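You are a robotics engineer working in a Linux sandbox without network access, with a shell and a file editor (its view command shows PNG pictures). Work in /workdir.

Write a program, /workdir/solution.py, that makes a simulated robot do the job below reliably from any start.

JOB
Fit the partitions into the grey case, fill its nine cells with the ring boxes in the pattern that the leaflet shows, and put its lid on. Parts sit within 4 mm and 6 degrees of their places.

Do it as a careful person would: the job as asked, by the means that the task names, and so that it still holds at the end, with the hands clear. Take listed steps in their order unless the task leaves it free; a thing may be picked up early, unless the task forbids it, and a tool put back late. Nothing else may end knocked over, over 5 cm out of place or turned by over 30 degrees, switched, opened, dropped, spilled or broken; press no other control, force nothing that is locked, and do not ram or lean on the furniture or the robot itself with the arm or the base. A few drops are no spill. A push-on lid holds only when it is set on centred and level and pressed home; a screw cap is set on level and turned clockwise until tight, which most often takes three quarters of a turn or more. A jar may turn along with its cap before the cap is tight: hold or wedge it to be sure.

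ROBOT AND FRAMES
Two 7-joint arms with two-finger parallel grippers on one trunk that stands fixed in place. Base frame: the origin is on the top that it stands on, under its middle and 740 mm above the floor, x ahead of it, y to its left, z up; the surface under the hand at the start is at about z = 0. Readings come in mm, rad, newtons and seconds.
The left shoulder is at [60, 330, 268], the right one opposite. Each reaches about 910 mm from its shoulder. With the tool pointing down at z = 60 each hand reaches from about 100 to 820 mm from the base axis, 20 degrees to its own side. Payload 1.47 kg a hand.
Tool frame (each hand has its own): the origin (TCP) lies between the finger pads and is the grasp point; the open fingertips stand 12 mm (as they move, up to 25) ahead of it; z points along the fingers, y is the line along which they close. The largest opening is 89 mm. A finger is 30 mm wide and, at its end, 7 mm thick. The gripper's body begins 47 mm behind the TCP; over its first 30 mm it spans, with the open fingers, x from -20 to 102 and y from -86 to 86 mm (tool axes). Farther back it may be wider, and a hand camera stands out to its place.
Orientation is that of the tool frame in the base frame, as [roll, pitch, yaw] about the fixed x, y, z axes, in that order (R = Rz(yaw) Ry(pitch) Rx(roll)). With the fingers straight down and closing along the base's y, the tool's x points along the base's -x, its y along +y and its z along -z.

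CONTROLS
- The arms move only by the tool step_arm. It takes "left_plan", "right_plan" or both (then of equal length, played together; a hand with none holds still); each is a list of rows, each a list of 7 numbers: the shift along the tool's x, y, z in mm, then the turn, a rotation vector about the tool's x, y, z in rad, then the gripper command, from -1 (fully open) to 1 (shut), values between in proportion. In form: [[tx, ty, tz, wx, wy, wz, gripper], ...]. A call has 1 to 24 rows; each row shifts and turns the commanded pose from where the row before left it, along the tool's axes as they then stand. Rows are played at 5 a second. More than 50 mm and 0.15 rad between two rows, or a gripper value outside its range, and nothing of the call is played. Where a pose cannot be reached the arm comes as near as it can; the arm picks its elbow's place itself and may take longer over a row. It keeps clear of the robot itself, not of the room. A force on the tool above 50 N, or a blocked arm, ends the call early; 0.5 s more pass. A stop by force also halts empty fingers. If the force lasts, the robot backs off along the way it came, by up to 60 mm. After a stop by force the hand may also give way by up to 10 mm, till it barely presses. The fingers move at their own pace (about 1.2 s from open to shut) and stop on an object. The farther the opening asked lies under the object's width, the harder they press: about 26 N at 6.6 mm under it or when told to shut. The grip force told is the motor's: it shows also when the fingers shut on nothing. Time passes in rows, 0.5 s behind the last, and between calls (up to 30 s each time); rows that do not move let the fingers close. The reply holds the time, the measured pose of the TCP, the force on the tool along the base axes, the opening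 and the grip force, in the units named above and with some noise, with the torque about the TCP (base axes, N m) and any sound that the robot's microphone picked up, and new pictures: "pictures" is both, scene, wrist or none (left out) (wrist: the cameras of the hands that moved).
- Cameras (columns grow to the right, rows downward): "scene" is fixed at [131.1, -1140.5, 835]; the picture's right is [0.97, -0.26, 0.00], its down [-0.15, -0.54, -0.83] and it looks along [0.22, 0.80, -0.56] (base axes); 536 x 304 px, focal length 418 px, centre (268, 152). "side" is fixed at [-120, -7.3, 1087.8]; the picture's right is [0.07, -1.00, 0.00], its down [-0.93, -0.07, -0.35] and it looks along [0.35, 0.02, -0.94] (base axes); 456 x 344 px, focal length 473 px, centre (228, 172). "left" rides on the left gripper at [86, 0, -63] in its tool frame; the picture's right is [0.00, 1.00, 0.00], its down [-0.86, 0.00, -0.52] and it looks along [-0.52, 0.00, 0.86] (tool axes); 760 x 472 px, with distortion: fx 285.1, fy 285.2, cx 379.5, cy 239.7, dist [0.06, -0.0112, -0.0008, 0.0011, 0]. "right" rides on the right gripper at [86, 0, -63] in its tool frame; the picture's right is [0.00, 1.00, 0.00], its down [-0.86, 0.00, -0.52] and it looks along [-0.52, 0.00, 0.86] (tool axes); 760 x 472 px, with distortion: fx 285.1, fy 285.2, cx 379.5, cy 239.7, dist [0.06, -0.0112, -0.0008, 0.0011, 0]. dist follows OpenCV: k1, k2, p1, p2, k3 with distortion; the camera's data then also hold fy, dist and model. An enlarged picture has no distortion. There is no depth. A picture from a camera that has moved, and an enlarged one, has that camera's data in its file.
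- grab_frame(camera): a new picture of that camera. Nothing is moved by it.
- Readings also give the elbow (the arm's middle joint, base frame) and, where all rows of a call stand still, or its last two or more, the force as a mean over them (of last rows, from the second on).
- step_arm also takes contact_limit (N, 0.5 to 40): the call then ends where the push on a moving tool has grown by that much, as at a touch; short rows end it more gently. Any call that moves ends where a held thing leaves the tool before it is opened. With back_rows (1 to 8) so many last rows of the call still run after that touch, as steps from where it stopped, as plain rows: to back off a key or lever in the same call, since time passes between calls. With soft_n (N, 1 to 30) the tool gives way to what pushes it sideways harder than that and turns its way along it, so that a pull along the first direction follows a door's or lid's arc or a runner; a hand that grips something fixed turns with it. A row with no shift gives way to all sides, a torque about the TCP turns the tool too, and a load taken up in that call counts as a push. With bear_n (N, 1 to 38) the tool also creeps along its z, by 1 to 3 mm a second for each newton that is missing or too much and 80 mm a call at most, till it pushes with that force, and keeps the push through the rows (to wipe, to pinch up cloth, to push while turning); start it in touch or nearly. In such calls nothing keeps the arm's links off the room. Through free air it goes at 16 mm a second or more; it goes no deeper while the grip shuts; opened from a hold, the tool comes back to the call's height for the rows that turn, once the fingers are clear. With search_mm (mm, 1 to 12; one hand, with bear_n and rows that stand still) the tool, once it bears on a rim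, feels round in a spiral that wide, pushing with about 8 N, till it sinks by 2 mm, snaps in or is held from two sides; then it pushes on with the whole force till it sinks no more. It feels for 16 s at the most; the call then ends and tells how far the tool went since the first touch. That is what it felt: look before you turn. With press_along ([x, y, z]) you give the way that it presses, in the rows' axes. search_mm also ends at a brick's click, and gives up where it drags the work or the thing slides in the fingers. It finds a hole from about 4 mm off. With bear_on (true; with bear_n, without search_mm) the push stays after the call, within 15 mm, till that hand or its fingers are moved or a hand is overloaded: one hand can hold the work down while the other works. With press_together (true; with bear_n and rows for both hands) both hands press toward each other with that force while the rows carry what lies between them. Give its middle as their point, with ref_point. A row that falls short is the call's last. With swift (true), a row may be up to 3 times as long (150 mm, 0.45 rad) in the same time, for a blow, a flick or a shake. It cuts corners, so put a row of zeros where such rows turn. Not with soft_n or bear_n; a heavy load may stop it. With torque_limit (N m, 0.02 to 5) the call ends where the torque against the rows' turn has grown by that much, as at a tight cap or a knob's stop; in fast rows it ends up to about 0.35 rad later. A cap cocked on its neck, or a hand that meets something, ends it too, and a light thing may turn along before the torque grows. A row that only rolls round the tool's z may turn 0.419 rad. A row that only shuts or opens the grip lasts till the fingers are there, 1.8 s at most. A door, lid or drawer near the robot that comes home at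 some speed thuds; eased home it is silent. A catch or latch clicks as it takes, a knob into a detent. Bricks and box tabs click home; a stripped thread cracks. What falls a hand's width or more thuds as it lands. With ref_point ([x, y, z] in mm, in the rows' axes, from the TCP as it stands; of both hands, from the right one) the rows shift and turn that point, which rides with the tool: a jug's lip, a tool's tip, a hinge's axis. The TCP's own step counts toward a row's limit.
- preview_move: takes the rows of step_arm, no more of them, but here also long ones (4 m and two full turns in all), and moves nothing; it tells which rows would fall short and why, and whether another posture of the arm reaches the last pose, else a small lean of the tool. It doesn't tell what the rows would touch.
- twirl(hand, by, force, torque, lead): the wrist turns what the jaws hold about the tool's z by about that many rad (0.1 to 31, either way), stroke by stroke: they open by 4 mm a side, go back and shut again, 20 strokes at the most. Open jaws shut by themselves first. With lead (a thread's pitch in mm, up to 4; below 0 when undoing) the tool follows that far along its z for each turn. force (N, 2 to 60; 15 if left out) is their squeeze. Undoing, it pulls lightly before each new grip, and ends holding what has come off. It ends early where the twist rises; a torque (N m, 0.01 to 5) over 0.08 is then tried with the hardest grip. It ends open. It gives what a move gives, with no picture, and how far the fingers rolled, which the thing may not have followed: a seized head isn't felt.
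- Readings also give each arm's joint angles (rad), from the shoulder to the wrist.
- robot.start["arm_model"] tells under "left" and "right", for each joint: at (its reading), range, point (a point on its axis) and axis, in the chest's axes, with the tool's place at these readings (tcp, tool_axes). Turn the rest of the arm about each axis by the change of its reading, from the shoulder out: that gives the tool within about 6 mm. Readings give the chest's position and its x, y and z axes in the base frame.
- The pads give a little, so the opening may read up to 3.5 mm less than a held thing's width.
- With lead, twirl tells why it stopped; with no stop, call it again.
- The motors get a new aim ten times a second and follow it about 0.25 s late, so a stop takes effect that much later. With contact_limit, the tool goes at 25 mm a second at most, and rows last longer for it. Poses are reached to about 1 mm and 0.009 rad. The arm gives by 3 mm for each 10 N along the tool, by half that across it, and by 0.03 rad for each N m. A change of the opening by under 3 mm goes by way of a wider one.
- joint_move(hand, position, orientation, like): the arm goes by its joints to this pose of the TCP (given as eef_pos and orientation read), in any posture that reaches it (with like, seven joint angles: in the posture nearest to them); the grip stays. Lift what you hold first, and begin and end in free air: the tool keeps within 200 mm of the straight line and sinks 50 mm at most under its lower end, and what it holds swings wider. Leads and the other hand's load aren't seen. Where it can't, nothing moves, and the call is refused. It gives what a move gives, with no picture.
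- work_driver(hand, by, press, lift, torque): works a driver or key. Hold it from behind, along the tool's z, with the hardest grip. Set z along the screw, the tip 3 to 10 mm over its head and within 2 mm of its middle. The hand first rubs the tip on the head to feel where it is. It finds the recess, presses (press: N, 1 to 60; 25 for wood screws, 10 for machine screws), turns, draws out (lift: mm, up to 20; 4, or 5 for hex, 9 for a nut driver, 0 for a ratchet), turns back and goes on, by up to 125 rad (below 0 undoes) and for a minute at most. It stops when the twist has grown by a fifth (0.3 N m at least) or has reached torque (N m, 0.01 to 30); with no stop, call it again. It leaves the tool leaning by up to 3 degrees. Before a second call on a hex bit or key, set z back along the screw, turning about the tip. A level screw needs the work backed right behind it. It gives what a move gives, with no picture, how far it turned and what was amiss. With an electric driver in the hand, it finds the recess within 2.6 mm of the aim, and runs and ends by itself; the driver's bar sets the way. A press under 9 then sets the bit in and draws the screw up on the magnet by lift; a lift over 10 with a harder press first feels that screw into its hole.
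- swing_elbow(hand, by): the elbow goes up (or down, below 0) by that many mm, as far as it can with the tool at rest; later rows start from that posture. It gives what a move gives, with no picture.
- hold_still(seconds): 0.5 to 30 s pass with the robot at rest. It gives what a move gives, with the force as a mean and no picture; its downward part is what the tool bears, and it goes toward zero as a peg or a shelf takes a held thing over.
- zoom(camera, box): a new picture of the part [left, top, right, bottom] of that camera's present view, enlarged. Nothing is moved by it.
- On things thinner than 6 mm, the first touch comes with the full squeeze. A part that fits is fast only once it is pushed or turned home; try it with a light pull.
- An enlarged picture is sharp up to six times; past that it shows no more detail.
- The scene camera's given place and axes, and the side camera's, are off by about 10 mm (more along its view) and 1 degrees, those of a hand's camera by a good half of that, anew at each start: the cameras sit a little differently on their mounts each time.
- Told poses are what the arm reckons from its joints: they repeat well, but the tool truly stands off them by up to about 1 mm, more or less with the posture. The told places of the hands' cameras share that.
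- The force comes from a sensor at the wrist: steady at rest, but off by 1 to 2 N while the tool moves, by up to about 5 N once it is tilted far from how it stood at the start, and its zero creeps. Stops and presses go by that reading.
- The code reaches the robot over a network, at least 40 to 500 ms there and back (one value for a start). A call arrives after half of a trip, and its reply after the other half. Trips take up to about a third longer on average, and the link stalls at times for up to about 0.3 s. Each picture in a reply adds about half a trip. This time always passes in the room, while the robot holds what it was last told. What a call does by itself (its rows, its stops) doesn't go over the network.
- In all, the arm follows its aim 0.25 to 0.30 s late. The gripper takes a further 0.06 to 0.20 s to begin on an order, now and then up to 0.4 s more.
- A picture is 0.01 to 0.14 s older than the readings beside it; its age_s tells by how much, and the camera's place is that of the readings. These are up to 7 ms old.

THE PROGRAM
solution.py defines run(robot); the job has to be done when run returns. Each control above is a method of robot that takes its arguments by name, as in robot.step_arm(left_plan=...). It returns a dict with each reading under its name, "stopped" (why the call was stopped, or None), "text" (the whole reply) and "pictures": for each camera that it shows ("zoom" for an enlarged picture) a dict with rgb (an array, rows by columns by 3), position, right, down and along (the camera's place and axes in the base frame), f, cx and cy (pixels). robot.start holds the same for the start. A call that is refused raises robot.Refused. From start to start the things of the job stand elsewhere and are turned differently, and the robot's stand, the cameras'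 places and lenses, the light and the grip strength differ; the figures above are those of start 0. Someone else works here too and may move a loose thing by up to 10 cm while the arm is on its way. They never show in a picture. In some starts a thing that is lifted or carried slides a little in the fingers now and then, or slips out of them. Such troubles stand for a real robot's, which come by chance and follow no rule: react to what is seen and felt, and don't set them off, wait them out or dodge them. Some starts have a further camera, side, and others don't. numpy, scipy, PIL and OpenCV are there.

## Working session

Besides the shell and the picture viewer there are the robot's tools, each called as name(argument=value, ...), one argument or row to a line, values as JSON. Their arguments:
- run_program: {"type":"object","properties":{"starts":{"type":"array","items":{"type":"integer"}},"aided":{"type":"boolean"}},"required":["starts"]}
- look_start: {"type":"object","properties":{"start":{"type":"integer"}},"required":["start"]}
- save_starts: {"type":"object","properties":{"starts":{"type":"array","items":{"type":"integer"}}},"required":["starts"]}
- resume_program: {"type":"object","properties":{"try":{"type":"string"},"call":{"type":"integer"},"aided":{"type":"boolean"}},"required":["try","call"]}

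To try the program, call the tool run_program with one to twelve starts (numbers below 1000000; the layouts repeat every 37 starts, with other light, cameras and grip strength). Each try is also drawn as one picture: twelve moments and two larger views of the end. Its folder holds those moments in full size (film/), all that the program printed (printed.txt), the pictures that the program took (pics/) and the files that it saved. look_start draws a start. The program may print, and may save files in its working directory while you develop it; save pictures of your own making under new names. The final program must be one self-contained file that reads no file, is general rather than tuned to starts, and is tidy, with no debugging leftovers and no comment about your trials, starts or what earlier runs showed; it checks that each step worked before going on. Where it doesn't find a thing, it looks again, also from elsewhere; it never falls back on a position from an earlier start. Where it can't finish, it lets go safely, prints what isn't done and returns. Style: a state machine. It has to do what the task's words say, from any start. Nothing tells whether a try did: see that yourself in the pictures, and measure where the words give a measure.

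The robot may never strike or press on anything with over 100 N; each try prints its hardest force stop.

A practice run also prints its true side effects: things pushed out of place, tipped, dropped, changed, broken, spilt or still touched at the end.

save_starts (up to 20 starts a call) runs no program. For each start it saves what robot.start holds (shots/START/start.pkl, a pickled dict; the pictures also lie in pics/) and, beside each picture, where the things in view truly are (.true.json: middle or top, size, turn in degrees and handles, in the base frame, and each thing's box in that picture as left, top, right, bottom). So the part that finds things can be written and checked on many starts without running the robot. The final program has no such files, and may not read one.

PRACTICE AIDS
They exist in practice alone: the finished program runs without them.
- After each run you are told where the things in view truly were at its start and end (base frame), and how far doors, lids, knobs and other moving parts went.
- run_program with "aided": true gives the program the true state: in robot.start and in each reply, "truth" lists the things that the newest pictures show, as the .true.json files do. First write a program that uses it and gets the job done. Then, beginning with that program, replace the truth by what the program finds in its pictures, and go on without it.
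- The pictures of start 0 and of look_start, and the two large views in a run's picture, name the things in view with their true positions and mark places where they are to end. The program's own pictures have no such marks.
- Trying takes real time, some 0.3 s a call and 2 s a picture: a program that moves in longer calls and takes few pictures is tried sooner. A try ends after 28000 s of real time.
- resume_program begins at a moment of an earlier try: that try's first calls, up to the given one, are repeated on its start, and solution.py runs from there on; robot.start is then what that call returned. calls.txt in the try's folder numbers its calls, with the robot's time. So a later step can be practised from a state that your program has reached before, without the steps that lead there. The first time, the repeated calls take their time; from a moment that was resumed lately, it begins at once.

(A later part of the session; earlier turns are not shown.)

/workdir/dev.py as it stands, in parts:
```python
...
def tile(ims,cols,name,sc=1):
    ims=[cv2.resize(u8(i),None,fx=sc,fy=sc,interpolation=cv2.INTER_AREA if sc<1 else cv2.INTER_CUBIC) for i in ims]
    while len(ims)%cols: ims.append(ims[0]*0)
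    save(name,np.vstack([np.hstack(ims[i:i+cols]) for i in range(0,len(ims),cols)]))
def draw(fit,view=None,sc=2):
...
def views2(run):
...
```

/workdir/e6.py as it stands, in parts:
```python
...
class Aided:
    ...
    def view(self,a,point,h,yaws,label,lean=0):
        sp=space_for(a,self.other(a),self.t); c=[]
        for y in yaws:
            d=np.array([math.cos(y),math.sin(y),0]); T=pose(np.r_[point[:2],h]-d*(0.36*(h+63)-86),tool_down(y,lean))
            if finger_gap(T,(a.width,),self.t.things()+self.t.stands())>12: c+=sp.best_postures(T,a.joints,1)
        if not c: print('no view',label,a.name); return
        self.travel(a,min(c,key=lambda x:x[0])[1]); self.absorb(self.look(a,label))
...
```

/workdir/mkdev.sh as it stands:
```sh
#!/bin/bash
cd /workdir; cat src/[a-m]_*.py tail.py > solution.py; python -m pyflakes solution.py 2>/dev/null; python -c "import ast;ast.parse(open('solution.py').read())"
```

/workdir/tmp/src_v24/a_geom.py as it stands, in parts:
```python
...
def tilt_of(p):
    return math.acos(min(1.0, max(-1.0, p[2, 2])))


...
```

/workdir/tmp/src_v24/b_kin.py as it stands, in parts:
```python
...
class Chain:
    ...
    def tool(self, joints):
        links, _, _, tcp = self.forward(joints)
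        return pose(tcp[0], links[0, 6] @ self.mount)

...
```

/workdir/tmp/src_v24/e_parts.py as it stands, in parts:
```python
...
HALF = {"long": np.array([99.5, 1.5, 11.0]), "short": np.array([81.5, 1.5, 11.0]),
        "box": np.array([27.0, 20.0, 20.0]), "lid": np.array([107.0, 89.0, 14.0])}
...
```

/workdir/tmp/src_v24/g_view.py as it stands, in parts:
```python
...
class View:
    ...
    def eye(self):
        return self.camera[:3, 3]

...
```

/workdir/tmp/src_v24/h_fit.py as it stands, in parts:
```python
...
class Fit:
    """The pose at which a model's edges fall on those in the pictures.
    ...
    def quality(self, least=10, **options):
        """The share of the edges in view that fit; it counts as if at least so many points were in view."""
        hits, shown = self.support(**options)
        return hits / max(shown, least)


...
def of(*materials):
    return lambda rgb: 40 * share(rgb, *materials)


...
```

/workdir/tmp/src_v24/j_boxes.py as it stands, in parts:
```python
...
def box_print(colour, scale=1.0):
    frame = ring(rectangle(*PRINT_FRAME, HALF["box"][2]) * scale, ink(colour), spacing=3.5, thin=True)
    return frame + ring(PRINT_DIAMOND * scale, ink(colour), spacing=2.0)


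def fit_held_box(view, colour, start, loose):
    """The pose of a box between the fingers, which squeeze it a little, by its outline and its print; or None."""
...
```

```bash
cd /workdir && cat tail.py && ./mkdev.sh && cat lg.sh
```

```text
# ================================================================ DEV TAIL
import pickle, time, traceback
np.set_printoptions(precision=1, suppress=True, linewidth=200)
LOG = []
STOP_AFTER = 99


class Spy:
    def __init__(self, robot):
        self.robot, self.start, self.Refused = robot, robot.start, robot.Refused
        self.truth, self.t, self.calls, self.pics = robot.start.get("truth"), 0.0, 0, 0
        self.job = self.seen = None
        if "left" not in (robot.start.get("pictures") or {}) or "right" not in robot.start["pictures"]:
            self.start = dict(robot.start, pictures={h: robot.grab_frame(camera=h)["pictures"][h] for h in ("left", "right")})
            LOG.extend([None, None])

    def __getattr__(self, name):
        def call(**kw):
            try:
                r = getattr(self.robot, name)(**kw)
            except self.Refused as e:
                self.calls += 1
                print(f"    #{self.calls} REFUSED {name} {kw.get('hand')} {np.array(kw.get('position', []))} {str(e)[:300]}")
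                raise
            self.calls += 1
            self.t = r.get("t", self.t)
            if r.get("truth") and name == "grab_frame":
                self.truth = r["truth"]
                if self.job and self.job.now == "inspect":
                    self.seen = self.truth
            if name in ("joint_move", "step_arm") and self.job and self.job.table.case is not None:
                h = kw.get("hand") or ("left" if "left_plan" in kw else "right")
                arm = next(a for a in self.job.arms if a.name == h)
                q = np.array(r[h + "_joint angles"])
                links, tool = all_balls(arm.chain, q, hull_balls(arm.width))
                wall = block_gap(np.concatenate([links[:, 6:], tool], 1), self.job.table.walls())[0]
                stand = block_gap(links[:, 6:], self.job.table.leaflet_blocks())[0]
                dev = np.linalg.norm((links - arm_balls(arm.chain, kw["like"])[0])[0, :, :3], axis=1).max() if name == "joint_move" else 0
                if wall < 26 or stand < 18 or dev > 20:
                    print(f"    #{self.calls} CLOSE {name} {h} wall {wall:.0f} leaflet {stand:.0f} deviation {dev:.0f} q {np.array2string(q, precision=2)}",
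                          f"from {np.array2string(arm.joints, precision=2)} like {np.array2string(np.array(kw.get('like', [])), precision=2)} reach {self.job.table.reach}")
            if "leant" in r.get("text", "") or "sound" in r.get("text", "").lower() or "thud" in r.get("text", ""):
                print(f"    #{self.calls} NOTE", [l for l in r["text"].split(chr(10)) if "leant" in l or "sound" in l.lower() or "thud" in l])
            if name == "preview_move" and "no clear" in r["text"]:
                print(f"    #{self.calls} NOTE preview", r["text"][:200])
            if name == "step_arm" and "out of reach" in r.get("text", ""):
                print(f"    #{self.calls} NOTE", [l for l in r["text"].split(chr(10)) if "out of reach" in l])
            if r.get("stopped"):
                h = kw.get("hand") or ("left" if "left_plan" in kw else "right")
                print(f"    #{self.calls} stopped {name}: {r['stopped']} pos {np.array(r[h + '_eef_pos'])} F {np.array(r[h + '_contact_force'])} w {r[h + '_grip_width']}")
            return r
        return call


def true_of(spy, part, place):
    name = {"box": f"{part.colour} ring box", "lid": "window lid"}.get(part.kind, f"{part.kind} partition")
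    c = [x for x in spy.truth or [] if x["name"].startswith(name)]
    if not c or place is None:
        return "no truth" if place is not None else "NONE"
    x = min(c, key=lambda x: np.linalg.norm(np.array(x["centre"]) - place[:3, 3]))
    d = place[:3, 3] - np.array(x["centre"]) + UP * 10 * (part.kind == "lid")
    return f"err {d} yaw {math.degrees(wrap(yaw_of(place) - math.radians(x['yaw']), math.pi)):.1f}"


def show(p):
    return "None" if p is None else f"{p[:3, 3]} yaw {math.degrees(yaw_of(p)):.1f} tilt {math.degrees(tilt_of(p)):.1f}"


class DevJob(Job):
    def look(self, arm=None):
        view = super().look(arm)
        arm = view.arm
        self.robot.pics += 1
        LOG.append(dict(arm=arm.name, tool=view.tool, width=view.width, mount=arm.mount, mount_error=arm.mount_error.copy(),
                        known=[(p.kind, p.colour, p.pose) for p in self.table.parts], leaflet=self.table.leaflet, fence=self.table.fence,
                        seat=self.seat and (self.seat.kind, self.seat.colour), gains=arm.gains, truth=self.robot.truth, state=self.now, call=self.robot.calls, held=self.held, case=self.table.case,
                        part=self.transfer and (self.transfer.part.kind, self.transfer.part.colour, self.transfer.part.pose), told=view.told,
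                        focal=view.focal, centre=view.centre, dist=view.dist))
        print(f"    pic {len(LOG) - 1} call {self.robot.calls} tool {view.tool[:3, 3]}")
        return view

    def measure(self, view, part, *a):
        place = super().measure(view, part, *a)
        print(f"    measure {part}: {show(place)} {true_of(self.robot, part, place)}")
        return place

    def measure_held(self, view):
        place = super().measure_held(view)
        moved = None if place is None else (inverse(view.tool @ self.held) @ place)
        print(f"    held: {show(place)} {true_of(self.robot, self.transfer.part, place)} vs expected {show(moved)}")
        return place

    def note_case(self, view, *a):
        before = self.table.case
        old = view.arm.case
        super().note_case(view, *a)
        ok = view.arm.case is not old
        c = [x for x in self.robot.truth or [] if x["name"] == "trade case"]
        print(f"    case ok {ok} moved {self.table.case[:2, 3] - before[:2, 3]} {math.degrees(yaw_of(self.table.case) - yaw_of(before)):.2f}",
              f"err {self.table.case[:2, 3] - c[0]['centre'][:2]} {math.degrees(wrap(yaw_of(self.table.case) - math.radians(c[0]['yaw'] + 90), math.pi)):.2f}" if c else "")
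        return ok

    def note_parts(self, view, *a):
        seen = super().note_parts(view, *a)
        bad = [f"{p} {p.pose[:3, 3]} {true_of(self.robot, p, p.pose)}" for p in seen]
        print(f"    saw {len(seen)}, known {len(self.table.parts)}" + ("\n      " + "\n      ".join(bad) if self.now in ("calibrate", "search") and bad else ""))
        return seen

    def lower(self, *a, **k):
        gap = super().lower(*a, **k)
        print(f"    lowered: gap {gap:.1f} F {self.arm.reading('contact_force')} T {self.arm.reading('wrist_torque') * 100}")
        return gap

    def in_place(self, seat, place):
        ok = super().in_place(seat, place)
        print(f"    in_place {ok}: {show(inverse(self.table.case @ seat.local) @ turned_like(place, self.table.case @ seat.local))}")
        return ok


def logged(name):
    plain = getattr(Job, name)

    @functools.wraps(plain)
    def state(self):
        self.now, t0 = name, time.process_time()
        print(f"[{self.robot.t:.0f}s #{self.robot.calls}] {name}")
        if name == "choose" and sum(seat.part is not None for seat in self.table.seats) >= STOP_AFTER:
            return None
        try:
            return plain(self)
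        except Exception as e:
            if not isinstance(e, (Trouble, self.robot.Refused)):
                print("CRASH", traceback.format_exc())
            raise
        finally:
            if name == "choose" and self.transfer:
                t = self.transfer
                print(f"    -> {self.seat}: {t.arm.name} cost {t.cost:.1f} from {show(t.part.pose)} grasp {t.grasp.local[:3, 3]} w {t.grasp.width} open {t.grasp.opening} tilt {180 - math.degrees(tilt_of(t.grasp.local)):.0f}")
            if name == "choose" and self.transfer and self.transfer.onward:
                t = self.transfer.onward
                print(f"       onward {t.arm.name} meeting {show(self.transfer.goal)} grasp {t.grasp.local[:3, 3]} tilt {180 - math.degrees(tilt_of(t.grasp.local)):.0f}")
            if name == "choose" and self.transfer and self.transfer.aside:
                t = self.transfer
                print(f"       aside {show(t.goal)} tool tilt at pick {180 - math.degrees(tilt_of(t.part.pose @ t.grasp.local)):.0f} at drop {180 - math.degrees(tilt_of(t.goal @ t.grasp.local)):.0f}")
            if name == "examine":
                print("    sighting", show(self.sighting[1]))
            if name == "examine":
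                p = self.table.parts[-1]
                print(f"    last part {p} {show(p.pose)} {true_of(self.robot, p, p.pose)}", [(x["centre"], x["tilt"]) for x in self.robot.truth or [] if x["name"].startswith(str(p))])
            if name in ("find_case", "calibrate"):
                print(f"    case {show(self.table.case)} leaflet {show(self.table.leaflet)} reach {self.table.reach}", [(a.name, a.calibrated, a.mount_error * (1, 1, 1, 57, 57, 57)) for a in self.arms])
            if time.process_time() - t0 > 3:
                print(f"    cpu {time.process_time() - t0:.1f}")
    return state


for _name in ("find_case calibrate search choose inspect approach reach grasp carry line_up set_partition set_box set_lid "
              "try_again release verify recover finish examine pinch_up hand_over set_aside clear_lid reconsider read_leaflet drag").split():
    setattr(DevJob, _name, logged(_name))


def run(robot):
    import contextlib, io, re
    spy, buf = Spy(robot), io.StringIO()
    with contextlib.redirect_stdout(buf):
        try:
            spy.job = DevJob(spy)
            spy.job.run()
        except Exception:
            print(traceback.format_exc())
        worst = ""
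        if spy.seen:
            case = spy.job.table.case
            parts = [x for x in spy.seen if "partition" in x["name"]]
            if len(parts) == 4:
                mid = np.mean([x["centre"][:2] for x in parts], 0)
                offs = [min((np.linalg.norm(np.array(x["centre"][:2]) - mid - s.local[:2, 3]) for x in spy.seen if f"{s.colour} ring box" in x["name"]), default=99) for s in spy.job.table.seats if s.kind == "box"]
                worst = f"box offs {np.array(offs)}"
        print(f"END t {spy.t:.0f} calls {spy.calls} pics {spy.pics} cpu {time.process_time():.0f} {worst}")
    open("log.txt", "w").write(buf.getvalue())
    print("\n".join(l[:150] for l in buf.getvalue().split("\n") if re.match("[a-zA-Z]", l))[-700:])
    pickle.dump(LOG, open("log2.pkl", "wb"))
#!/bin/bash
# lg.sh RUN FROM TO
sed -n "$2,$3p" runs/$1/log.txt | sed 's/stopped in row \([0-9]*\).*tool got/row \1/' | cut -c1-${4:-190}
```

run_program(
  starts=[481233,37015],
  aided=true,
)

```text
start 481233: the program ran to its end; ended at 733 s after 423 calls; force stops 0; side effects: none; picture: runs/062_start481233/film.png
truly, at the start (base frame, mm): long partition middle [229.0, -315.0, 17.0], turned -90.0 degrees; short partition middle [297.0, -315.0, 17.0], turned -90.0 degrees; long partition middle [263.0, -315.0, 17.0], turned -90.0 degrees; short partition middle [331.0, -315.0, 17.0], turned -90.0 degrees; red ring box middle [150.0, 155.0, 20.0], turned -176.0 degrees; green ring box middle [195.0, 64.0, 20.0], turned -72.0 degrees; blue ring box middle [457.0, 319.0, 20.0], turned 113.0 degrees; cream ring box middle [305.0, 339.0, 20.0], turned 132.0 degrees; yellow ring box middle [294.0, 181.0, 20.0], turned 58.0 degrees; cream ring box middle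 [425.0, 175.0, 20.0], turned 78.0 degrees; blue ring box middle [203.0, 315.0, 20.0], turned 16.0 degrees; green ring box middle [153.0, -27.0, 20.0], turned -55.0 degrees; red ring box middle [273.0, 98.0, 20.0], turned 145.0 degrees; window lid middle [510.0, -353.0, 24.0], turned -149.0 degrees; case leaflet middle [625.0, 16.0, 133.0], turned -88.0 degrees; trade case middle [365.0, -60.0, 13.0], turned -90.0 degrees
truly, at the end (base frame, mm): long partition middle [336.0, -59.0, 14.0], turned -90.0 degrees; short partition middle [364.0, -25.0, 14.0], turned 0.0 degrees; long partition middle [393.0, -59.0, 14.0], turned -90.0 degrees; short partition middle [365.0, -93.0, 14.0], turned 0.0 degrees; red ring box middle [308.0, 8.0, 23.0], turned 90.0 degrees; green ring box middle [420.0, -58.0, 23.0], turned -90.0 degrees; blue ring box middle [422.0, 10.0, 23.0], turned 90.0 degrees; cream ring box middle [364.0, -129.0, 23.0], turned -90.0 degrees; yellow ring box middle [363.0, -58.0, 23.0], turned 90.0 degrees; cream ring box middle [364.0, 8.0, 23.0], turned 90.0 degrees; blue ring box middle [308.0, -126.0, 23.0], turned -90.0 degrees; green ring box middle [308.0, -59.0, 23.0], turned -90.0 degrees; red ring box middle [421.0, -126.0, 23.0], turned 90.0 degrees; window lid middle [364.0, -58.0, 41.0], turned -90.0 degrees
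verify: the yellow ring box does not sit right
verify: the cream ring box does not sit right
verify: the cream ring box does not sit right
verify: the cream ring box does not sit right
The case is packed and its lid is on.
END t 733 calls 423 pics 104 cpu 49 box offs [1.4 0.  1.4 1.4 1.4 2.2 1.4 1.  1.4]

start 37015: the program ran to its end; ended at 697 s after 395 calls; force stops 0; side effects: none; picture: runs/062_start37015/film.png
truly, at the start (base frame, mm): long partition middle [229.0, -265.0, 17.0], turned -90.0 degrees; short partition middle [297.0, -265.0, 17.0], turned -90.0 degrees; long partition middle [263.0, -265.0, 17.0], turned -90.0 degrees; short partition middle [331.0, -265.0, 17.0], turned -90.0 degrees; red ring box middle [297.0, 287.0, 20.0], turned -67.0 degrees; green ring box middle [356.0, 387.0, 20.0], turned 173.0 degrees; blue ring box middle [83.0, -53.0, 20.0], turned -80.0 degrees; cream ring box middle [175.0, 59.0, 20.0], turned -60.0 degrees; yellow ring box middle [389.0, 313.0, 20.0], turned 108.0 degrees; cream ring box middle [262.0, 185.0, 20.0], turned 141.0 degrees; blue ring box middle [388.0, 222.0, 20.0], turned 164.0 degrees; green ring box middle [74.0, 123.0, 20.0], turned -123.0 degrees; red ring box middle [546.0, 354.0, 20.0], turned 32.0 degrees; window lid middle [569.0, -304.0, 24.0], turned -57.0 degrees; case leaflet middle [622.0, 73.0, 133.0], turned -91.0 degrees; trade case middle [365.0, -10.0, 13.0], turned -90.0 degrees
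truly, at the end (base frame, mm): long partition middle [337.0, -10.0, 14.0], turned -90.0 degrees; short partition middle [365.0, 24.0, 14.0], turned 0.0 degrees; long partition middle [393.0, -10.0, 14.0], turned -90.0 degrees; short partition middle [365.0, -45.0, 14.0], turned 0.0 degrees; red ring box middle [309.0, 59.0, 23.0], turned -90.0 degrees; green ring box middle [421.0, -11.0, 23.0], turned 90.0 degrees; blue ring box middle [421.0, 56.0, 23.0], turned -90.0 degrees; cream ring box middle [363.0, 58.0, 23.0], turned -90.0 degrees; yellow ring box middle [367.0, -11.0, 23.0], turned 90.0 degrees; cream ring box middle [365.0, -79.0, 23.0], turned 91.0 degrees; blue ring box middle [308.0, -77.0, 23.0], turned 90.0 degrees; green ring box middle [310.0, -8.0, 23.0], turned -90.0 degrees; red ring box middle [422.0, -79.0, 23.0], turned -90.0 degrees; window lid middle [366.0, -10.0, 41.0], turned -90.0 degrees
verify: the blue ring box does not sit right
verify: the blue ring box does not sit right
verify: the blue ring box does not sit right
verify: the green ring box does not sit right
verify: the red ring box does not sit right
verify: the red ring box does not sit right
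verify: the red ring box does not sit right
The case is packed and its lid is on.
END t 697 calls 395 pics 97 cpu 47 box offs [1.5 1.5 2.  2.8 2.  0.9 0.9 2.  1.8]
```

```bash
cd /workdir; for r in 062_start481233 062_start37015; do echo "== $r"; awk '/-> .*box/{p=1} p' runs/$r/log.txt | grep -E "\-> |held:|lowered|in_place|measure|case ok|\] (verify|inspect|line_up)|^[a-z]" | sed -E 's/ +/ /g' | cut -c1-175 > tmp/$r.txt; wc -l tmp/$r.txt; done; sed -n 1,75p tmp/062_start37015.txt
```

```text
== 062_start481233
418 tmp/062_start481233.txt
== 062_start37015
248 tmp/062_start37015.txt
 -> blue ring box at (56, 68) in the case: left cost 1.3 from [388.4 222.6 20. ] yaw 164.7 tilt 0.0 grasp [ 0. 0. 29.5] w 40.0 open 56.0 tilt 0
 measure blue ring box: [388.4 222.1 20. ] yaw 164.6 tilt 0.0 err [0.4 0.1 0. ] yaw 0.6
[234s #112] line_up
 held: [421.5 59.4 73.2] yaw 90.6 tilt 6.3 err [ 0.5 0.4 -1.8] yaw 0.6 vs expected [ 2.5 -0.3 -1.3] yaw 0.4 tilt 6.3
 case ok True moved [-0. -0.2] -0.01 err [ 1.1 -0.8] 0.14
 held: [421.3 56.7 75.2] yaw 90.3 tilt 0.3 err [ 0.3 0.7 -1.8] yaw 1.3 vs expected [ 0.2 0. -0.2] yaw 0.2 tilt 0.3
 case ok True moved [ 0.1 -0.1] -0.01 err [ 1.2 -0.9] 0.14
 lowered: gap 1.6 F [-0.1 0.6 1.9] T [ 8. 1. -2.]
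[244s #119] verify
 case ok True moved [ 0. -0.1] -0.00 err [ 1.2 -1. ] 0.13
 measure blue ring box: [421.6 54.3 23. ] yaw 89.9 tilt 0.0 err [0.6 0.3 0. ] yaw -0.1
 in_place False: [-2.8 -0.6 0. ] yaw -0.3 tilt 0.0
verify: the blue ring box does not sit right
 in_place False: [-2.8 -0.6 0. ] yaw -0.3 tilt 0.0
 -> blue ring box at (56, 68) in the case: left cost 1.4 from [421.6 54.3 23. ] yaw 89.9 tilt 0.0 grasp [ 0. 0. 29.5] w 40.0 open 56.0 tilt 0
 measure blue ring box: [421.8 54. 23. ] yaw 89.8 tilt 0.0 err [0.8 0. 0. ] yaw -0.2
[258s #128] line_up
 held: [421.6 58.7 73.4] yaw 91.0 tilt 6.0 err [ 0.6 0.7 -1.6] yaw 1.0 vs expected [ 2.1 -0.3 -1.5] yaw 0.7 tilt 6.2
 case ok True moved [0.2 0. ] -0.01 err [ 1.4 -1. ] 0.13
 held: [421.1 56.2 74.4] yaw 90.2 tilt 0.3 err [ 1.1 1.2 -1.6] yaw 1.2 vs expected [0. 0.1 0. ] yaw 0.2 tilt 0.3
 case ok True moved [ 0.1 -0.1] -0.01 err [ 1.4 -1.1] 0.12
 lowered: gap 1.5 F [-0.2 0.3 1.8] T [ 5. 2. -2.]
[267s #135] verify
 case ok True moved [-0. 0.] 0.01 err [ 0.4 -1. ] 0.13
 measure blue ring box: [422.1 53.7 23. ] yaw 89.3 tilt 0.0 err [ 1.1 -0.3 0. ] yaw 0.3
 in_place False: [-3.4 -0.9 0. ] yaw -0.9 tilt 0.0
verify: the blue ring box does not sit right
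 in_place False: [-3.4 -0.9 0. ] yaw -0.9 tilt 0.0
 -> blue ring box at (56, 68) in the case: left cost 1.3 from [422.1 53.7 23. ] yaw 89.3 tilt 0.0 grasp [ 0. 0. 29.5] w 40.0 open 56.0 tilt 0
 measure blue ring box: [422. 53.6 23. ] yaw 89.3 tilt 0.0 err [ 1. -0.4 0. ] yaw 0.3
[281s #144] line_up
 held: [422.2 58.1 73.3] yaw 90.0 tilt 6.3 err [ 0.2 1.1 -1.7] yaw -0.0 vs expected [ 1.9 -0.2 -1.3] yaw -0.2 tilt 6.3
 case ok True moved [0.1 0. ] -0.00 err [ 0.5 -1. ] 0.12
 held: [421.2 56.5 75.2] yaw 90.9 tilt 0.7 err [ 0.2 0.5 -1.8] yaw 0.9 vs expected [ 0.1 -0.1 -0.2] yaw 0.9 tilt 0.6
 case ok True moved [-0.2 -0.1] 0.00 err [ 0.3 -1.1] 0.12
 lowered: gap 1.5 F [-0.1 0.5 1.7] T [ 7. 4. -3.]
[290s #151] verify
 case ok True moved [-0. 0.] 0.01 err [ 0.3 -1.1] 0.13
 measure blue ring box: [421. 54.1 23. ] yaw 89.6 tilt 0.0 err [1. 0.1 0. ] yaw 0.6
 in_place False: [-2.9 0.2 0. ] yaw -0.6 tilt 0.0
verify: the blue ring box does not sit right
 -> blue ring box at (-56, -68) in the case: left cost 1.6 from [421. 54.1 23. ] yaw 89.6 tilt 0.0 grasp [ 0. 0. 29.5] w 40.0 open 56.0 tilt 0
 measure blue ring box: [421.2 53.9 23. ] yaw 89.6 tilt 0.0 err [ 1.2 -0.1 0. ] yaw 0.6
[308s #160] line_up
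 held: [310.7 -79. 74.3] yaw 90.3 tilt 0.4 err [ 0.7 -1. -0.7] yaw 0.3 vs expected [-1. 0.2 -0.3] yaw 0.0 tilt 0.4
 case ok True moved [-0.1 0.4] -0.01 err [ 0.2 -0.7] 0.12
 lowered: gap -0.1 F [-0.1 0.3 1.3] T [ 0. 3. -3.]
[317s #165] verify
 case ok True moved [-0.1 0.1] -0.01 err [ 0.2 -0.6] 0.11
 measure blue ring box: [309.7 -78. 23. ] yaw 90.4 tilt 0.0 err [0.7 0. 0. ] yaw 0.4
 in_place True: [ 0.7 -0.4 0. ] yaw 0.3 tilt 0.0
 -> green ring box at (56, 0) in the case: left cost 1.5 from [356.3 387. 20. ] yaw 173.1 tilt 0.0 grasp [ 0. 0. 29.5] w 40.0 open 56.0 tilt 0
 measure green ring box: [356.8 386.7 20. ] yaw 173.1 tilt 0.0 err [ 0.8 -0.3 0. ] yaw 0.1
[335s #175] line_up
 held: [421.7 -8.5 73.1] yaw 91.0 tilt 6.6 err [ 0.7 1.5 -1.9] yaw 1.0 vs expected [ 3. -0.2 -1.4] yaw 0.9 tilt 6.6
 case ok True moved [ 0.1 -0. ] 0.03 err [ 0.3 -0.6] 0.13
 held: [421.1 -11.3 74.4] yaw 90.3 tilt 0.2 err [ 1.1 1.7 -2.6] yaw 1.3 vs expected [ 0.1 0. -0.1] yaw 0.1 tilt 0.2
 case ok True moved [-0. -0.1] 0.02 err [ 0.3 -0.7] 0.16
 lowered: gap 1.3 F [-0.1 0.5 1.7] T [ 6. 7. -1.]
[346s #182] verify
 case ok True moved [-0. -0.1] -0.00 err [ 0.2 -0.8] 0.16
 measure green ring box: [421.2 -14.5 23. ] yaw 89.1 tilt 0.0 err [ 0.2 -0.5 0. ] yaw 0.1
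 in_place False: [-3.9 0.1 0. ] yaw -1.0 tilt 0.0
verify: the green ring box does not sit right
 in_place False: [-3.9 0.1 0. ] yaw -1.0 tilt 0.0
 -> green ring box at (56, 0) in the case: left cost 1.3 from [421.2 -14.5 23. ] yaw 89.1 tilt 0.0 grasp [ 0. 0. 29.5] w 40.0 open 56.0 tilt 0
 measure green ring box: [421.1 -14.4 23. ] yaw 89.1 tilt 0.0 err [ 0.1 -0.4 0. ] yaw 0.1
[360s #191] line_up
 held: [421.2 -9.6 74.2] yaw 90.1 tilt 0.7 err [ 0.2 1.4 -0.8] yaw 0.1 vs expected [ 2.2 0.1 -0.3] yaw -0.0 tilt 0.9
 case ok True moved [-0.1 -0. ] 0.02 err [ 0.2 -0.8] 0.18
 lowered: gap 0.1 F [-0.3 0.9 2.2] T [ 1. 6. -2.]
[368s #196] verify
 case ok True moved [0. 0.] -0.01 err [ 0.2 -0.8] 0.17
 measure green ring box: [421.4 -12.6 23. ] yaw 90.2 tilt 0.0 err [0.4 0.4 0. ] yaw 0.2
 in_place True: [-2. -0.2 0. ] yaw 0.0 tilt 0.0
```

```bash
cd /workdir && cat dev.py && cat src/h_fit.py | sed -n 1,175p
```

```text
import os; os.environ['OMP_NUM_THREADS']='1'; os.environ['OPENBLAS_NUM_THREADS']='1'
from tools import *
import time,sys
src('abcdefghijklmnop',g=globals())
np.set_printoptions(precision=2,suppress=True,linewidth=200)
RUNS=['009_start0','010_start2','010_start6','010_start7','010_start15','010_start16','010_start20']
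_s=load(0)[0]
MOUNT=inverse(pose(_s['left_eef_pos'],Rotation.from_euler('xyz',_s['left_orientation']).as_matrix()))@camera_pose(_s['pictures']['left'])
class FakeArm:
    def __init__(s,name): s.name=name; s.gains=None; s.mount_error=np.zeros(6); s.mount=MOUNT
def views(run,cal=True):
    arms={h:FakeArm(h) for h in ('left','right')}; L=runlog(run)
    if cal and os.path.exists(f'/workdir/runs/{run}/cal.pkl'):
        for h,m in pickle.load(open(f'/workdir/runs/{run}/cal.pkl','rb')).items(): arms[h].mount_error=m
    for r in L:
        a=arms[r['arm']]
        def mk(r=r,a=a):
            a.pose=r['tool']; a.width=r['width']; return View(dict(r['cam'],rgb=pic(r['file'])['rgb']),a)
        r['view']=mk
        if a.gains is None: mk()
    return L
def start_views(i):
    s,T=load(i); out=[]
    for h in ('left','right'):
        a=FakeArm(h); a.pose=pose(s[h+'_eef_pos'],Rotation.from_euler('xyz',s[h+'_orientation']).as_matrix()); a.width=88.8
        out.append(View(s['pictures'][h],a))
    return out,T
def true_part(x):
    n=x['name']; c=x['centre']; a=math.radians(x['yaw'])
    if 'partition' in n: return Part(n.split()[0],flat_pose(*c,a))
    if 'ring box' in n: return Part('box',flat_pose(*c,a),n.split()[0])
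    if 'window lid' in n: return Part('lid',flat_pose(c[0],c[1],c[2]-10,a))
def true_case(T):
    for x in T:
        if x['name']=='trade case': return flat_pose(*x['centre'][:2],0,math.radians(x['yaw']+90))
def u8(x): return np.clip(x,0,255).astype(np.uint8)
def tile(ims,cols,name,sc=1):
    ims=[cv2.resize(u8(i),None,fx=sc,fy=sc,interpolation=cv2.INTER_AREA if sc<1 else cv2.INTER_CUBIC) for i in ims]
    while len(ims)%cols: ims.append(ims[0]*0)
    save(name,np.vstack([np.hstack(ims[i:i+cols]) for i in range(0,len(ims),cols)]))
def draw(fit,view=None,sc=2):
    view=view or fit.views[0]
    im=cv2.resize(u8(view.rgb*1.2),None,fx=sc,fy=sc,interpolation=cv2.INTER_CUBIC)
    for v,e,pts,px,n in fit.found:
        if v is not view or not len(pts): continue
        m=view.pixels(apply(fit.pose,pts))
        for a,b in zip(m,px):
            P=lambda p:tuple(int(round(((x+.5)*sc-.5)*4)) for x in p)
            cv2.circle(im,P(a),5,(255,0,255),-1,cv2.LINE_AA,2)
            if np.isfinite(b[0]): cv2.circle(im,P(b),5,(0,255,255),-1,cv2.LINE_AA,2)
    return im

def views2(run):
    d='/workdir/runs/'+run
    L=pickle.load(open(d+'/log2.pkl','rb'))
    F=[f[:-5] for f in sorted(glob.glob(d+'/pics/*.json'),key=lambda f:int(os.path.basename(f).split('_')[0])) if 'true' not in f and not os.path.basename(f).startswith('000')]
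    F=F[len(F)-len(L):]
    last={r['arm']:r['mount_error'] for r in L if r}
    for r,f in zip(L,F):
        if r is None: continue
        def mk(r=r,f=f,cal=True):
            a=FakeArm(r['arm']); a.mount=r['mount']; a.gains=r['gains']; a.width=r['width']; a.mount_error=last[r['arm']].copy()*cal
            t=r['told']
            return View(dict(rgb=pic(f)['rgb'],position=t[:3,3],right=t[:3,0],down=t[:3,1],along=t[:3,2],f=r['focal'][0],fy=r['focal'][1],cx=r['centre'][0],cy=r['centre'][1],dist=r['dist']),a)
        r['view']=mk; r['file']=f
    return L

PATTERN=("blue","green","red","cream","yellow","cream","red","green","blue")


# ---------------------------------------------------------------- fitting edges

class Edge:
    """A straight edge in a thing's frame. Across it, toward out, its cue falls; with no cue any step counts.

    For a thin line the cue falls to both sides."""

    def __init__(self, a, b, out, cue, spacing=5.0, weight=1.0, thin=False):
        a, b = np.asarray(a, float), np.asarray(b, float)
        self.along = (b - a) / np.linalg.norm(b - a)
        trim = min(2.5, 0.35 * np.linalg.norm(b - a)) * self.along
        self.points = line_points(a + trim, b - trim, spacing)
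        self.out, self.cue, self.weight, self.thin = np.asarray(out, float), cue, weight, thin

    def strength(self, colours, span):
        inner, middle, outer = slice(None, -2 * span), slice(span, -span), slice(2 * span, None)
        level = colours if self.cue is None else self.cue(colours)
        if self.thin:
            return level[:, middle] - np.maximum(level[:, inner], level[:, outer])
        level = cv2.blur(level, (2 * span - 3, 1))
        fall = level[:, inner] - level[:, outer]
        return np.linalg.norm(fall, axis=2) / 2 if self.cue is None else fall

    def find(self, view, place, reach, blocks):
        """For the points in clear view: the points, the pixels of the nearby step (nan for none), the normals."""
        points = apply(place, self.points)
        pixels, ahead, beside = view.pixels(points + np.array([(0, 0, 0), self.along, self.out])[:, None] @ place[:3, :3].T)
        tangents = (ahead - pixels) / np.maximum(np.linalg.norm(ahead - pixels, axis=1, keepdims=True), 1e-6)
        normals = tangents[:, ::-1] * (1, -1)
        normals *= np.sign(((beside - pixels) * normals).sum(1, keepdims=True))
        span = 6 if self.thin else max(2, reach // 2)
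        offsets = np.arange(-2 * reach - span - 1, 2 * reach + span + 2) / 2
        lanes = np.array([-1.0, 0.0, 1.0])[:, None, None, None] * tangents[:, None]
        colours, clear = view.at(pixels[:, None] + normals[:, None] * offsets[:, None] + lanes)
        clear, offsets = clear.all(0), offsets[span:-span]
        clear = clear[:, :-2 * span] & clear[:, 2 * span:]
        strength = self.strength(colours.mean(0), span)
        peak = (strength * clear * np.exp(-0.5 * (offsets / reach) ** 2))[:, 1:-1].argmax(1) + 1
        before, top, after = (strength[np.arange(len(peak)), peak + i] for i in (-1, 0, 1))
        offset = offsets[peak] + np.clip(0.25 * (before - after) / np.minimum(before - 2 * top + after, -1e-6), -1, 1)
        found = pixels + normals * np.where((top > 5) & (top > 0.97 * np.maximum(before, after)), offset, np.nan)[:, None]
        shown = clear[:, len(offsets) // 2] & ~hidden(view.eye, points, blocks)
        return self.points[shown], found[shown], normals[shown]


def hidden(eye, points, blocks):
    """Which points lie behind one of the blocks, or close beside its outline."""
    result = np.zeros(len(points), bool)
    for place, half in blocks:
        start = apply(inverse(place), eye)
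        rays = apply(inverse(place), points) - start + 1e-9
        low, high = (-half - 1.5 - start) / rays, (half + 1.5 - start) / rays
        enter, leave = np.minimum(low, high).max(1), np.maximum(low, high).min(1)
        result |= (enter < leave) & (enter < 0.97) & (leave > 0)
    return result


class Fit:
    """The pose at which a model's edges fall on those in the pictures.

    model(eye) gives the edges to be seen from a point of the thing's frame. loose tells how far the pose may be off
    along and about its own axes, and blocks what may stand in the way."""

    MOUNT_LOOSE = np.array([6.0, 6.0, 6.0, 0.012, 0.012, 0.012])

    def __init__(self, views, model, start, loose, reaches=(8, 4, 2), blocks=()):
        self.views, self.model, self.start, self.loose, self.blocks = views, model, start, np.asarray(loose, float), blocks
        self.pose, self.change, self.found = start, np.zeros(6), []
        for reach in reaches:
            self.search(reach)
            self.solve(max(0.5, reach / 5))

    def search(self, reach):
        self.found = [(view, edge, *edge.find(view, self.pose, reach, self.blocks))
                      for view in self.views for edge in self.model(apply(inverse(self.pose), view.eye))]

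    def solve(self, scale, calibrate=False):
        """Moves the pose, and with calibrate also the camera on its hand, to suit the steps that were found."""
        arm, batches = self.views[0].arm, []
        spread = np.r_[self.loose, self.MOUNT_LOOSE * calibrate]
        values, free = np.r_[self.change, arm.mount_error], spread > 0
        for view in self.views:
            columns = [np.concatenate(column) for column in zip(*(
                (points, pixels, normals, np.full(len(points), edge.weight))
                for source, edge, points, pixels, normals in self.found if source is view))]
            batches.append((view, *(column[np.isfinite(columns[1][:, 0])] for column in columns)))

        def misses(scaled):
            values[free] = scaled * spread[free]
            place, parts = self.start @ nudge(values[:6]), [scaled]
            for view, points, pixels, normals, weights in batches:
                miss = ((view.pixels(apply(place, points), view.told @ nudge(values[6:])) - pixels) * normals).sum(1)
                parts.append(weights * np.sign(miss) * np.sqrt(np.log1p((miss / scale) ** 2)))
            return np.concatenate(parts)

        best = least_squares(misses, values[free] / spread[free], method="lm", xtol=1e-3, ftol=1e-4, max_nfev=200)
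        values[free] = best.x * spread[free]
        self.pose, self.change, arm.mount_error = self.start @ nudge(values[:6]), values[:6], values[6:]

    def support(self, chosen=lambda edge: True, within=1.5):
        """Of the chosen edges: how many points have a step where the model puts them, and how many are in view."""
        hits = shown = 0
        for view, edge, points, pixels, normals in self.found:
            if chosen(edge) and len(points):
                miss = ((view.pixels(apply(self.pose, points)) - pixels) * normals).sum(1)
                hits, shown = hits + int((np.abs(miss) < within).sum()), shown + len(points)
        return hits, shown

    def quality(self, least=10, **options):
        """The share of the edges in view that fit; it counts as if at least so many points were in view."""
        hits, shown = self.support(**options)
        return hits / max(shown, least)


def calibrate(fits):
    """Finds how a camera truly sits on its hand from the fits of one thing in several views; gives the joint fit."""
    joint = Fit([fit.views[0] for fit in fits], fits[0].model, fits[0].start, ON_TABLE, (), fits[0].blocks)
    for fit in fits:
        turn = inverse(joint.pose) @ fit.pose
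        flip = np.array([-1, -1, 1]) if turn[0, 0] < 0 else 1
        joint.found += [(view, edge, points * flip, pixels, normals) for view, edge, points, pixels, normals in fit.found]
    joint.solve(20.0, calibrate=True)
    for reach in (3, 2, 2):
        joint.solve(1.0, calibrate=True)
        joint.search(reach)
    joint.solve(0.5, calibrate=True)
    return joint


def of(*materials):
    return lambda rgb: 40 * share(rgb, *materials)


def mix(red, green, blue):
    return lambda rgb: rgb @ np.array([red, green, blue], np.float32)


def ring(corners, cue, sign=1, **options):
    """The edges of a level polygon round the origin whose corners run anticlockwise."""
    return [Edge(a, b, sign * np.cross(b - a, UP) / np.linalg.norm(b - a), cue, **options)
            for a, b in zip(corners, np.roll(corners, -1, 0))]


def outline(half, cue, eye):
    """The edges of a block that stand against the background; very short ones count more."""
    edges, axes = [], np.eye(3)
    for i, side_j, side_k in itertools.product(range(3), (1, -1), (1, -1)):
        j, k = (i + 1) % 3, (i + 2) % 3
        if (side_j * eye[j] > half[j]) != (side_k * eye[k] > half[k]):
            corner = side_j * axes[j] + side_k * axes[k]
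            edges.append(Edge((corner - axes[i]) * half, (corner + axes[i]) * half, corner, cue,
                              weight=2.5 if half[i] < 2 else 1.0))
    return edges
```

```bash
cd /workdir && cat > t_held3.py <<'E'
from dev import *
run=sys.argv[1]
L=views2(run); ims=[]
for i,r in enumerate(L):
    if r and r['state']=='line_up' and r['part'][0]=='box':
        v=r['view'](); colour=r['part'][1]; exp=v.tool@r['held']
        closing=np.abs(v.tool[:3,1]@exp[:3,:3])>0.7
        loose=np.r_[np.where(closing,1.0,4.0),np.where(closing,0.06,0.012)]
        p=fit_held_box(v,colour,exp,loose)
        t=min((x for x in r['truth'] if x['name'].startswith(colour+' ring')),key=lambda x:np.linalg.norm(np.array(x['centre'])-exp[:3,3]))
        print(i,r['arm'],colour,'fit tilt %.1f'%(math.degrees(tilt_of(p)) if p is not None else -1),'true tilt',t['tilt'],'err',None if p is None else p[:3,3]-t['centre'],'exp err',exp[:3,3]-t['centre'])
print(t)
E
python t_held3.py 062_start37015; python t_held3.py 062_start481233
```

```text
26 left blue fit tilt 6.3 true tilt 0 err [ 0.49  0.37 -1.82] exp err [ 0.19 -2.09 -0.49]
27 left blue fit tilt 0.3 true tilt 6 err [ 0.32  0.74 -1.85] exp err [ 0.35  0.52 -1.64]
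30 left blue fit tilt 6.0 true tilt 0 err [ 0.56  0.72 -1.63] exp err [ 0.23 -1.37 -0.14]
31 left blue fit tilt 0.3 true tilt 6 err [ 1.12  1.18 -1.59] exp err [ 1.2   1.15 -1.6 ]
34 left blue fit tilt 6.3 true tilt 0 err [ 0.2   1.1  -1.66] exp err [ 0.04 -0.82 -0.39]
35 left blue fit tilt 0.7 true tilt 6 err [ 0.17  0.48 -1.84] exp err [ 0.07  0.35 -1.68]
38 left blue fit tilt 0.4 true tilt 0 err [ 0.66 -1.01 -0.7 ] exp err [ 0.84 -0.04 -0.38]
42 left green fit tilt 6.6 true tilt 0 err [ 0.66  1.54 -1.91] exp err [ 0.44 -1.49 -0.51]
43 left green fit tilt 0.2 true tilt 7 err [ 1.07  1.7  -2.6 ] exp err [ 1.09  1.61 -2.48]
46 left green fit tilt 0.7 true tilt 0 err [ 0.2   1.36 -0.77] exp err [ 0.27 -0.86 -0.51]
50 left red fit tilt 6.5 true tilt 0 err [ 0.75  0.92 -1.72] exp err [ 0.41 -1.27 -0.46]
51 left red fit tilt 0.4 true tilt 6 err [ 0.97  0.57 -2.05] exp err [ 1.09  0.54 -2.  ]
54 left red fit tilt 6.2 true tilt 0 err [ 0.95  0.36 -1.6 ] exp err [ 0.71 -1.18 -0.35]
55 left red fit tilt 0.2 true tilt 6 err [ 0.4   1.18 -1.33] exp err [ 0.31  0.94 -1.06]
58 left red fit tilt 6.3 true tilt 0 err [ 0.98  0.88 -1.88] exp err [ 0.72 -0.96 -0.5 ]
59 left red fit tilt 0.2 true tilt 6 err [ 0.29  1.01 -1.38] exp err [ 0.27  0.83 -1.21]
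62 left red fit tilt 0.6 true tilt 0 err [ 0.74 -0.74 -0.09] exp err [ 0.86  0.22 -0.04]
66 left cream fit tilt 0.6 true tilt 0 err [ 0.71 -0.16  0.45] exp err [ 0.57 -1.35 -0.26]
70 left yellow fit tilt 0.1 true tilt 0 err [-0.14  0.48 -0.31] exp err [-0.38 -1.54  0.02]
74 left cream fit tilt 0.5 true tilt 0 err [ 0.5  -0.25  0.6 ] exp err [ 0.22 -1.39  0.05]
78 right green fit tilt 0.7 true tilt 0 err [ 1.06 -0.04 -0.13] exp err [1.05 2.25 0.65]
82 left blue fit tilt 0.3 true tilt 0 err [ 0.33  0.29 -0.23] exp err [ 0.16 -1.48 -0.57]
86 left red fit tilt 0.4 true tilt 0 err [ 0.45  1.04 -0.82] exp err [ 0.31 -0.61 -0.69]
90 right green fit tilt 0.4 true tilt 0 err [ 1.64 -0.07 -1.43] exp err [ 1.47 -1.49 -0.38]
{'name': 'green ring box', 'centre': [421.0, -9.0, 75.0], 'size': [54.0, 40.0, 40.0], 'yaw': 90.0, 'tilt': 0, 'foot_top_z': [55.0, 95.0]}
23 left blue fit tilt 0.3 true tilt 0 err [-1.    1.13 -0.47] exp err [0.06 2.5  0.03]
27 left green fit tilt 0.8 true tilt 0 err [-0.69  1.04 -0.97] exp err [0.51 2.26 0.09]
31 left red fit tilt 0.7 true tilt 0 err [-1.25  0.75 -0.17] exp err [-0.05  2.2  -0.05]
35 left cream fit tilt 0.4 true tilt 0 err [-0.54 -0.44  1.03] exp err [0.69 1.55 0.76]
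39 right yellow fit tilt 0.8 true tilt 0 err [ 0.23 -0.08  0.32] exp err [-2.23 -0.3   0.55]
43 right cream fit tilt 0.7 true tilt 0 err [-0.69  4.3  -0.5 ] exp err [-0.47  0.16  0.37]
46 right cream fit tilt 0.3 true tilt 0 err [-0.06  1.16  0.64] exp err [ 0.03 -0.49  0.59]
50 right red fit tilt 0.8 true tilt 0 err [ 0.02  0.51 -0.73] exp err [-0.06  0.68 -0.33]
54 right green fit tilt 0.5 true tilt 0 err [ 0.07 -0.02 -0.07] exp err [0.17 0.03 0.65]
58 right blue fit tilt 0.9 true tilt 0 err [-0.86 -0.1  -0.03] exp err [-1.24  2.01  0.54]
62 right cream fit tilt 0.2 true tilt 0 err [-0.87 -0.96  0.16] exp err [-1.11  0.68  0.07]
66 right cream fit tilt 0.1 true tilt 0 err [-0.38 -1.06  0.27] exp err [-0.56  0.55  0.02]
70 right cream fit tilt 0.2 true tilt 0 err [-0.05 -0.63  0.11] exp err [-0.36  0.91  0.2 ]
74 right cream fit tilt 0.1 true tilt 0 err [-0.6  -1.01 -0.01] exp err [-0.86  0.87  0.04]
77 right cream fit tilt 0.2 true tilt 0 err [-0.08 -0.51  0.37] exp err [-0.26  1.    0.23]
81 right cream fit tilt 0.3 true tilt 0 err [-0.65  1.55 -0.16] exp err [-0.43  0.08 -0.07]
85 right yellow fit tilt 0.4 true tilt 0 err [-0.23  0.29 -0.38] exp err [-0.47  1.5   0.46]
89 right cream fit tilt 0.2 true tilt 0 err [-0.27  1.82 -0.04] exp err [-0.24 -0.09 -0.25]
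93 right yellow fit tilt 0.4 true tilt 0 err [-0.3   0.48 -0.66] exp err [-0.59  1.43 -0.07]
96 right cream fit tilt 0.2 true tilt 0 err [-0.32  0.83  0.44] exp err [-0.16 -0.6   0.5 ]
{'name': 'cream ring box', 'centre': [365.0, -127.0, 75.0], 'size': [54.0, 40.0, 40.0], 'yaw': -90.0, 'tilt': 0, 'foot_top_z': [55.0, 95.0]}
```

```bash
cd /workdir && cat > t_held4.py <<'E'
from dev import *
import inspect as _i
ims=[]
def fhb(view, colour, start, loose):
    scale, pressed = np.ones(3), np.abs(view.tool[:3, 1] @ start[:3, :2]).argmax()
    scale[pressed] = np.clip(view.width / (2 * HALF["box"][pressed]), 0.95, 1)
    border = functools.partial(outline, (HALF["box"] - (0.5, 0.5, 0)) * scale, of(colour))
    def model(eye):
        return border(eye) + box_print(colour, scale) * int(eye[2] - HALF["box"][2] > 0.2 * np.linalg.norm(eye))
    f0=Fit([view], border, start, loose, (22, 10))
    fit = Fit([view], model, f0.pose, loose, (5, 3, 2))
    print(f0.change,fit.change,fit.quality(25,within=2))
    return fit
for run,idx in (('062_start37015',(26,42)),('062_start481233',(43,89))):
  L=views2(run)
  for i in idx:
    r=L[i]; v=r['view'](); colour=r['part'][1]; exp=v.tool@r['held']
    closing=np.abs(v.tool[:3,1]@exp[:3,:3])>0.7
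    loose=np.r_[np.where(closing,1.0,4.0),np.where(closing,0.06,0.012)]
    f=fhb(v,colour,exp,loose)
    im=draw(f,v,3); ims.append(im[170*3:400*3,270*3:490*3])
tile(ims,4,'tmp/o.png',0.6)
E
python t_held4.py; grep -n "def save" -A4 tools.py
```

```text
[ 2.71 -0.21 -1.52  0.   -0.07  0.  ] [-0.24 -0.09  0.21  0.01 -0.04  0.01] 0.6595744680851063
[ 3.47 -0.21 -1.82  0.   -0.07  0.  ] [-0.42 -0.01  0.45  0.01 -0.05  0.01] 0.6129032258064516
[-1.21 -0.26 -2.84 -0.   -0.07  0.  ] [-2.79  0.05  2.18 -0.    0.06 -0.  ] 0.5142857142857142
[-2.41 -0.07  0.2   0.   -0.03  0.  ] [ 0.5   0.04 -0.    0.    0.04  0.  ] 0.826530612244898
12:def save(name,rgb):
13-    cv2.imwrite('/workdir/tmp/'+name, cv2.cvtColor(np.ascontiguousarray(rgb),cv2.COLOR_RGB2BGR))
14-def proj(cam,P):
15-    P=np.asarray(P,float); d=P-np.asarray(cam['position'])
16-    z=d@np.asarray(cam['along']); z=np.where(z<1,np.nan,z)
```

```bash
cd /workdir && sed -i "s#'tmp/o.png',0.6#'o.png',0.75#; s/tile(ims,4/tile(ims,2/" t_held4.py && python t_held4.py >/dev/null; ls -la tmp/o.png
```

```text
-rw-r--r-- 1 agent agent 966752 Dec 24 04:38 tmp/o.png
```

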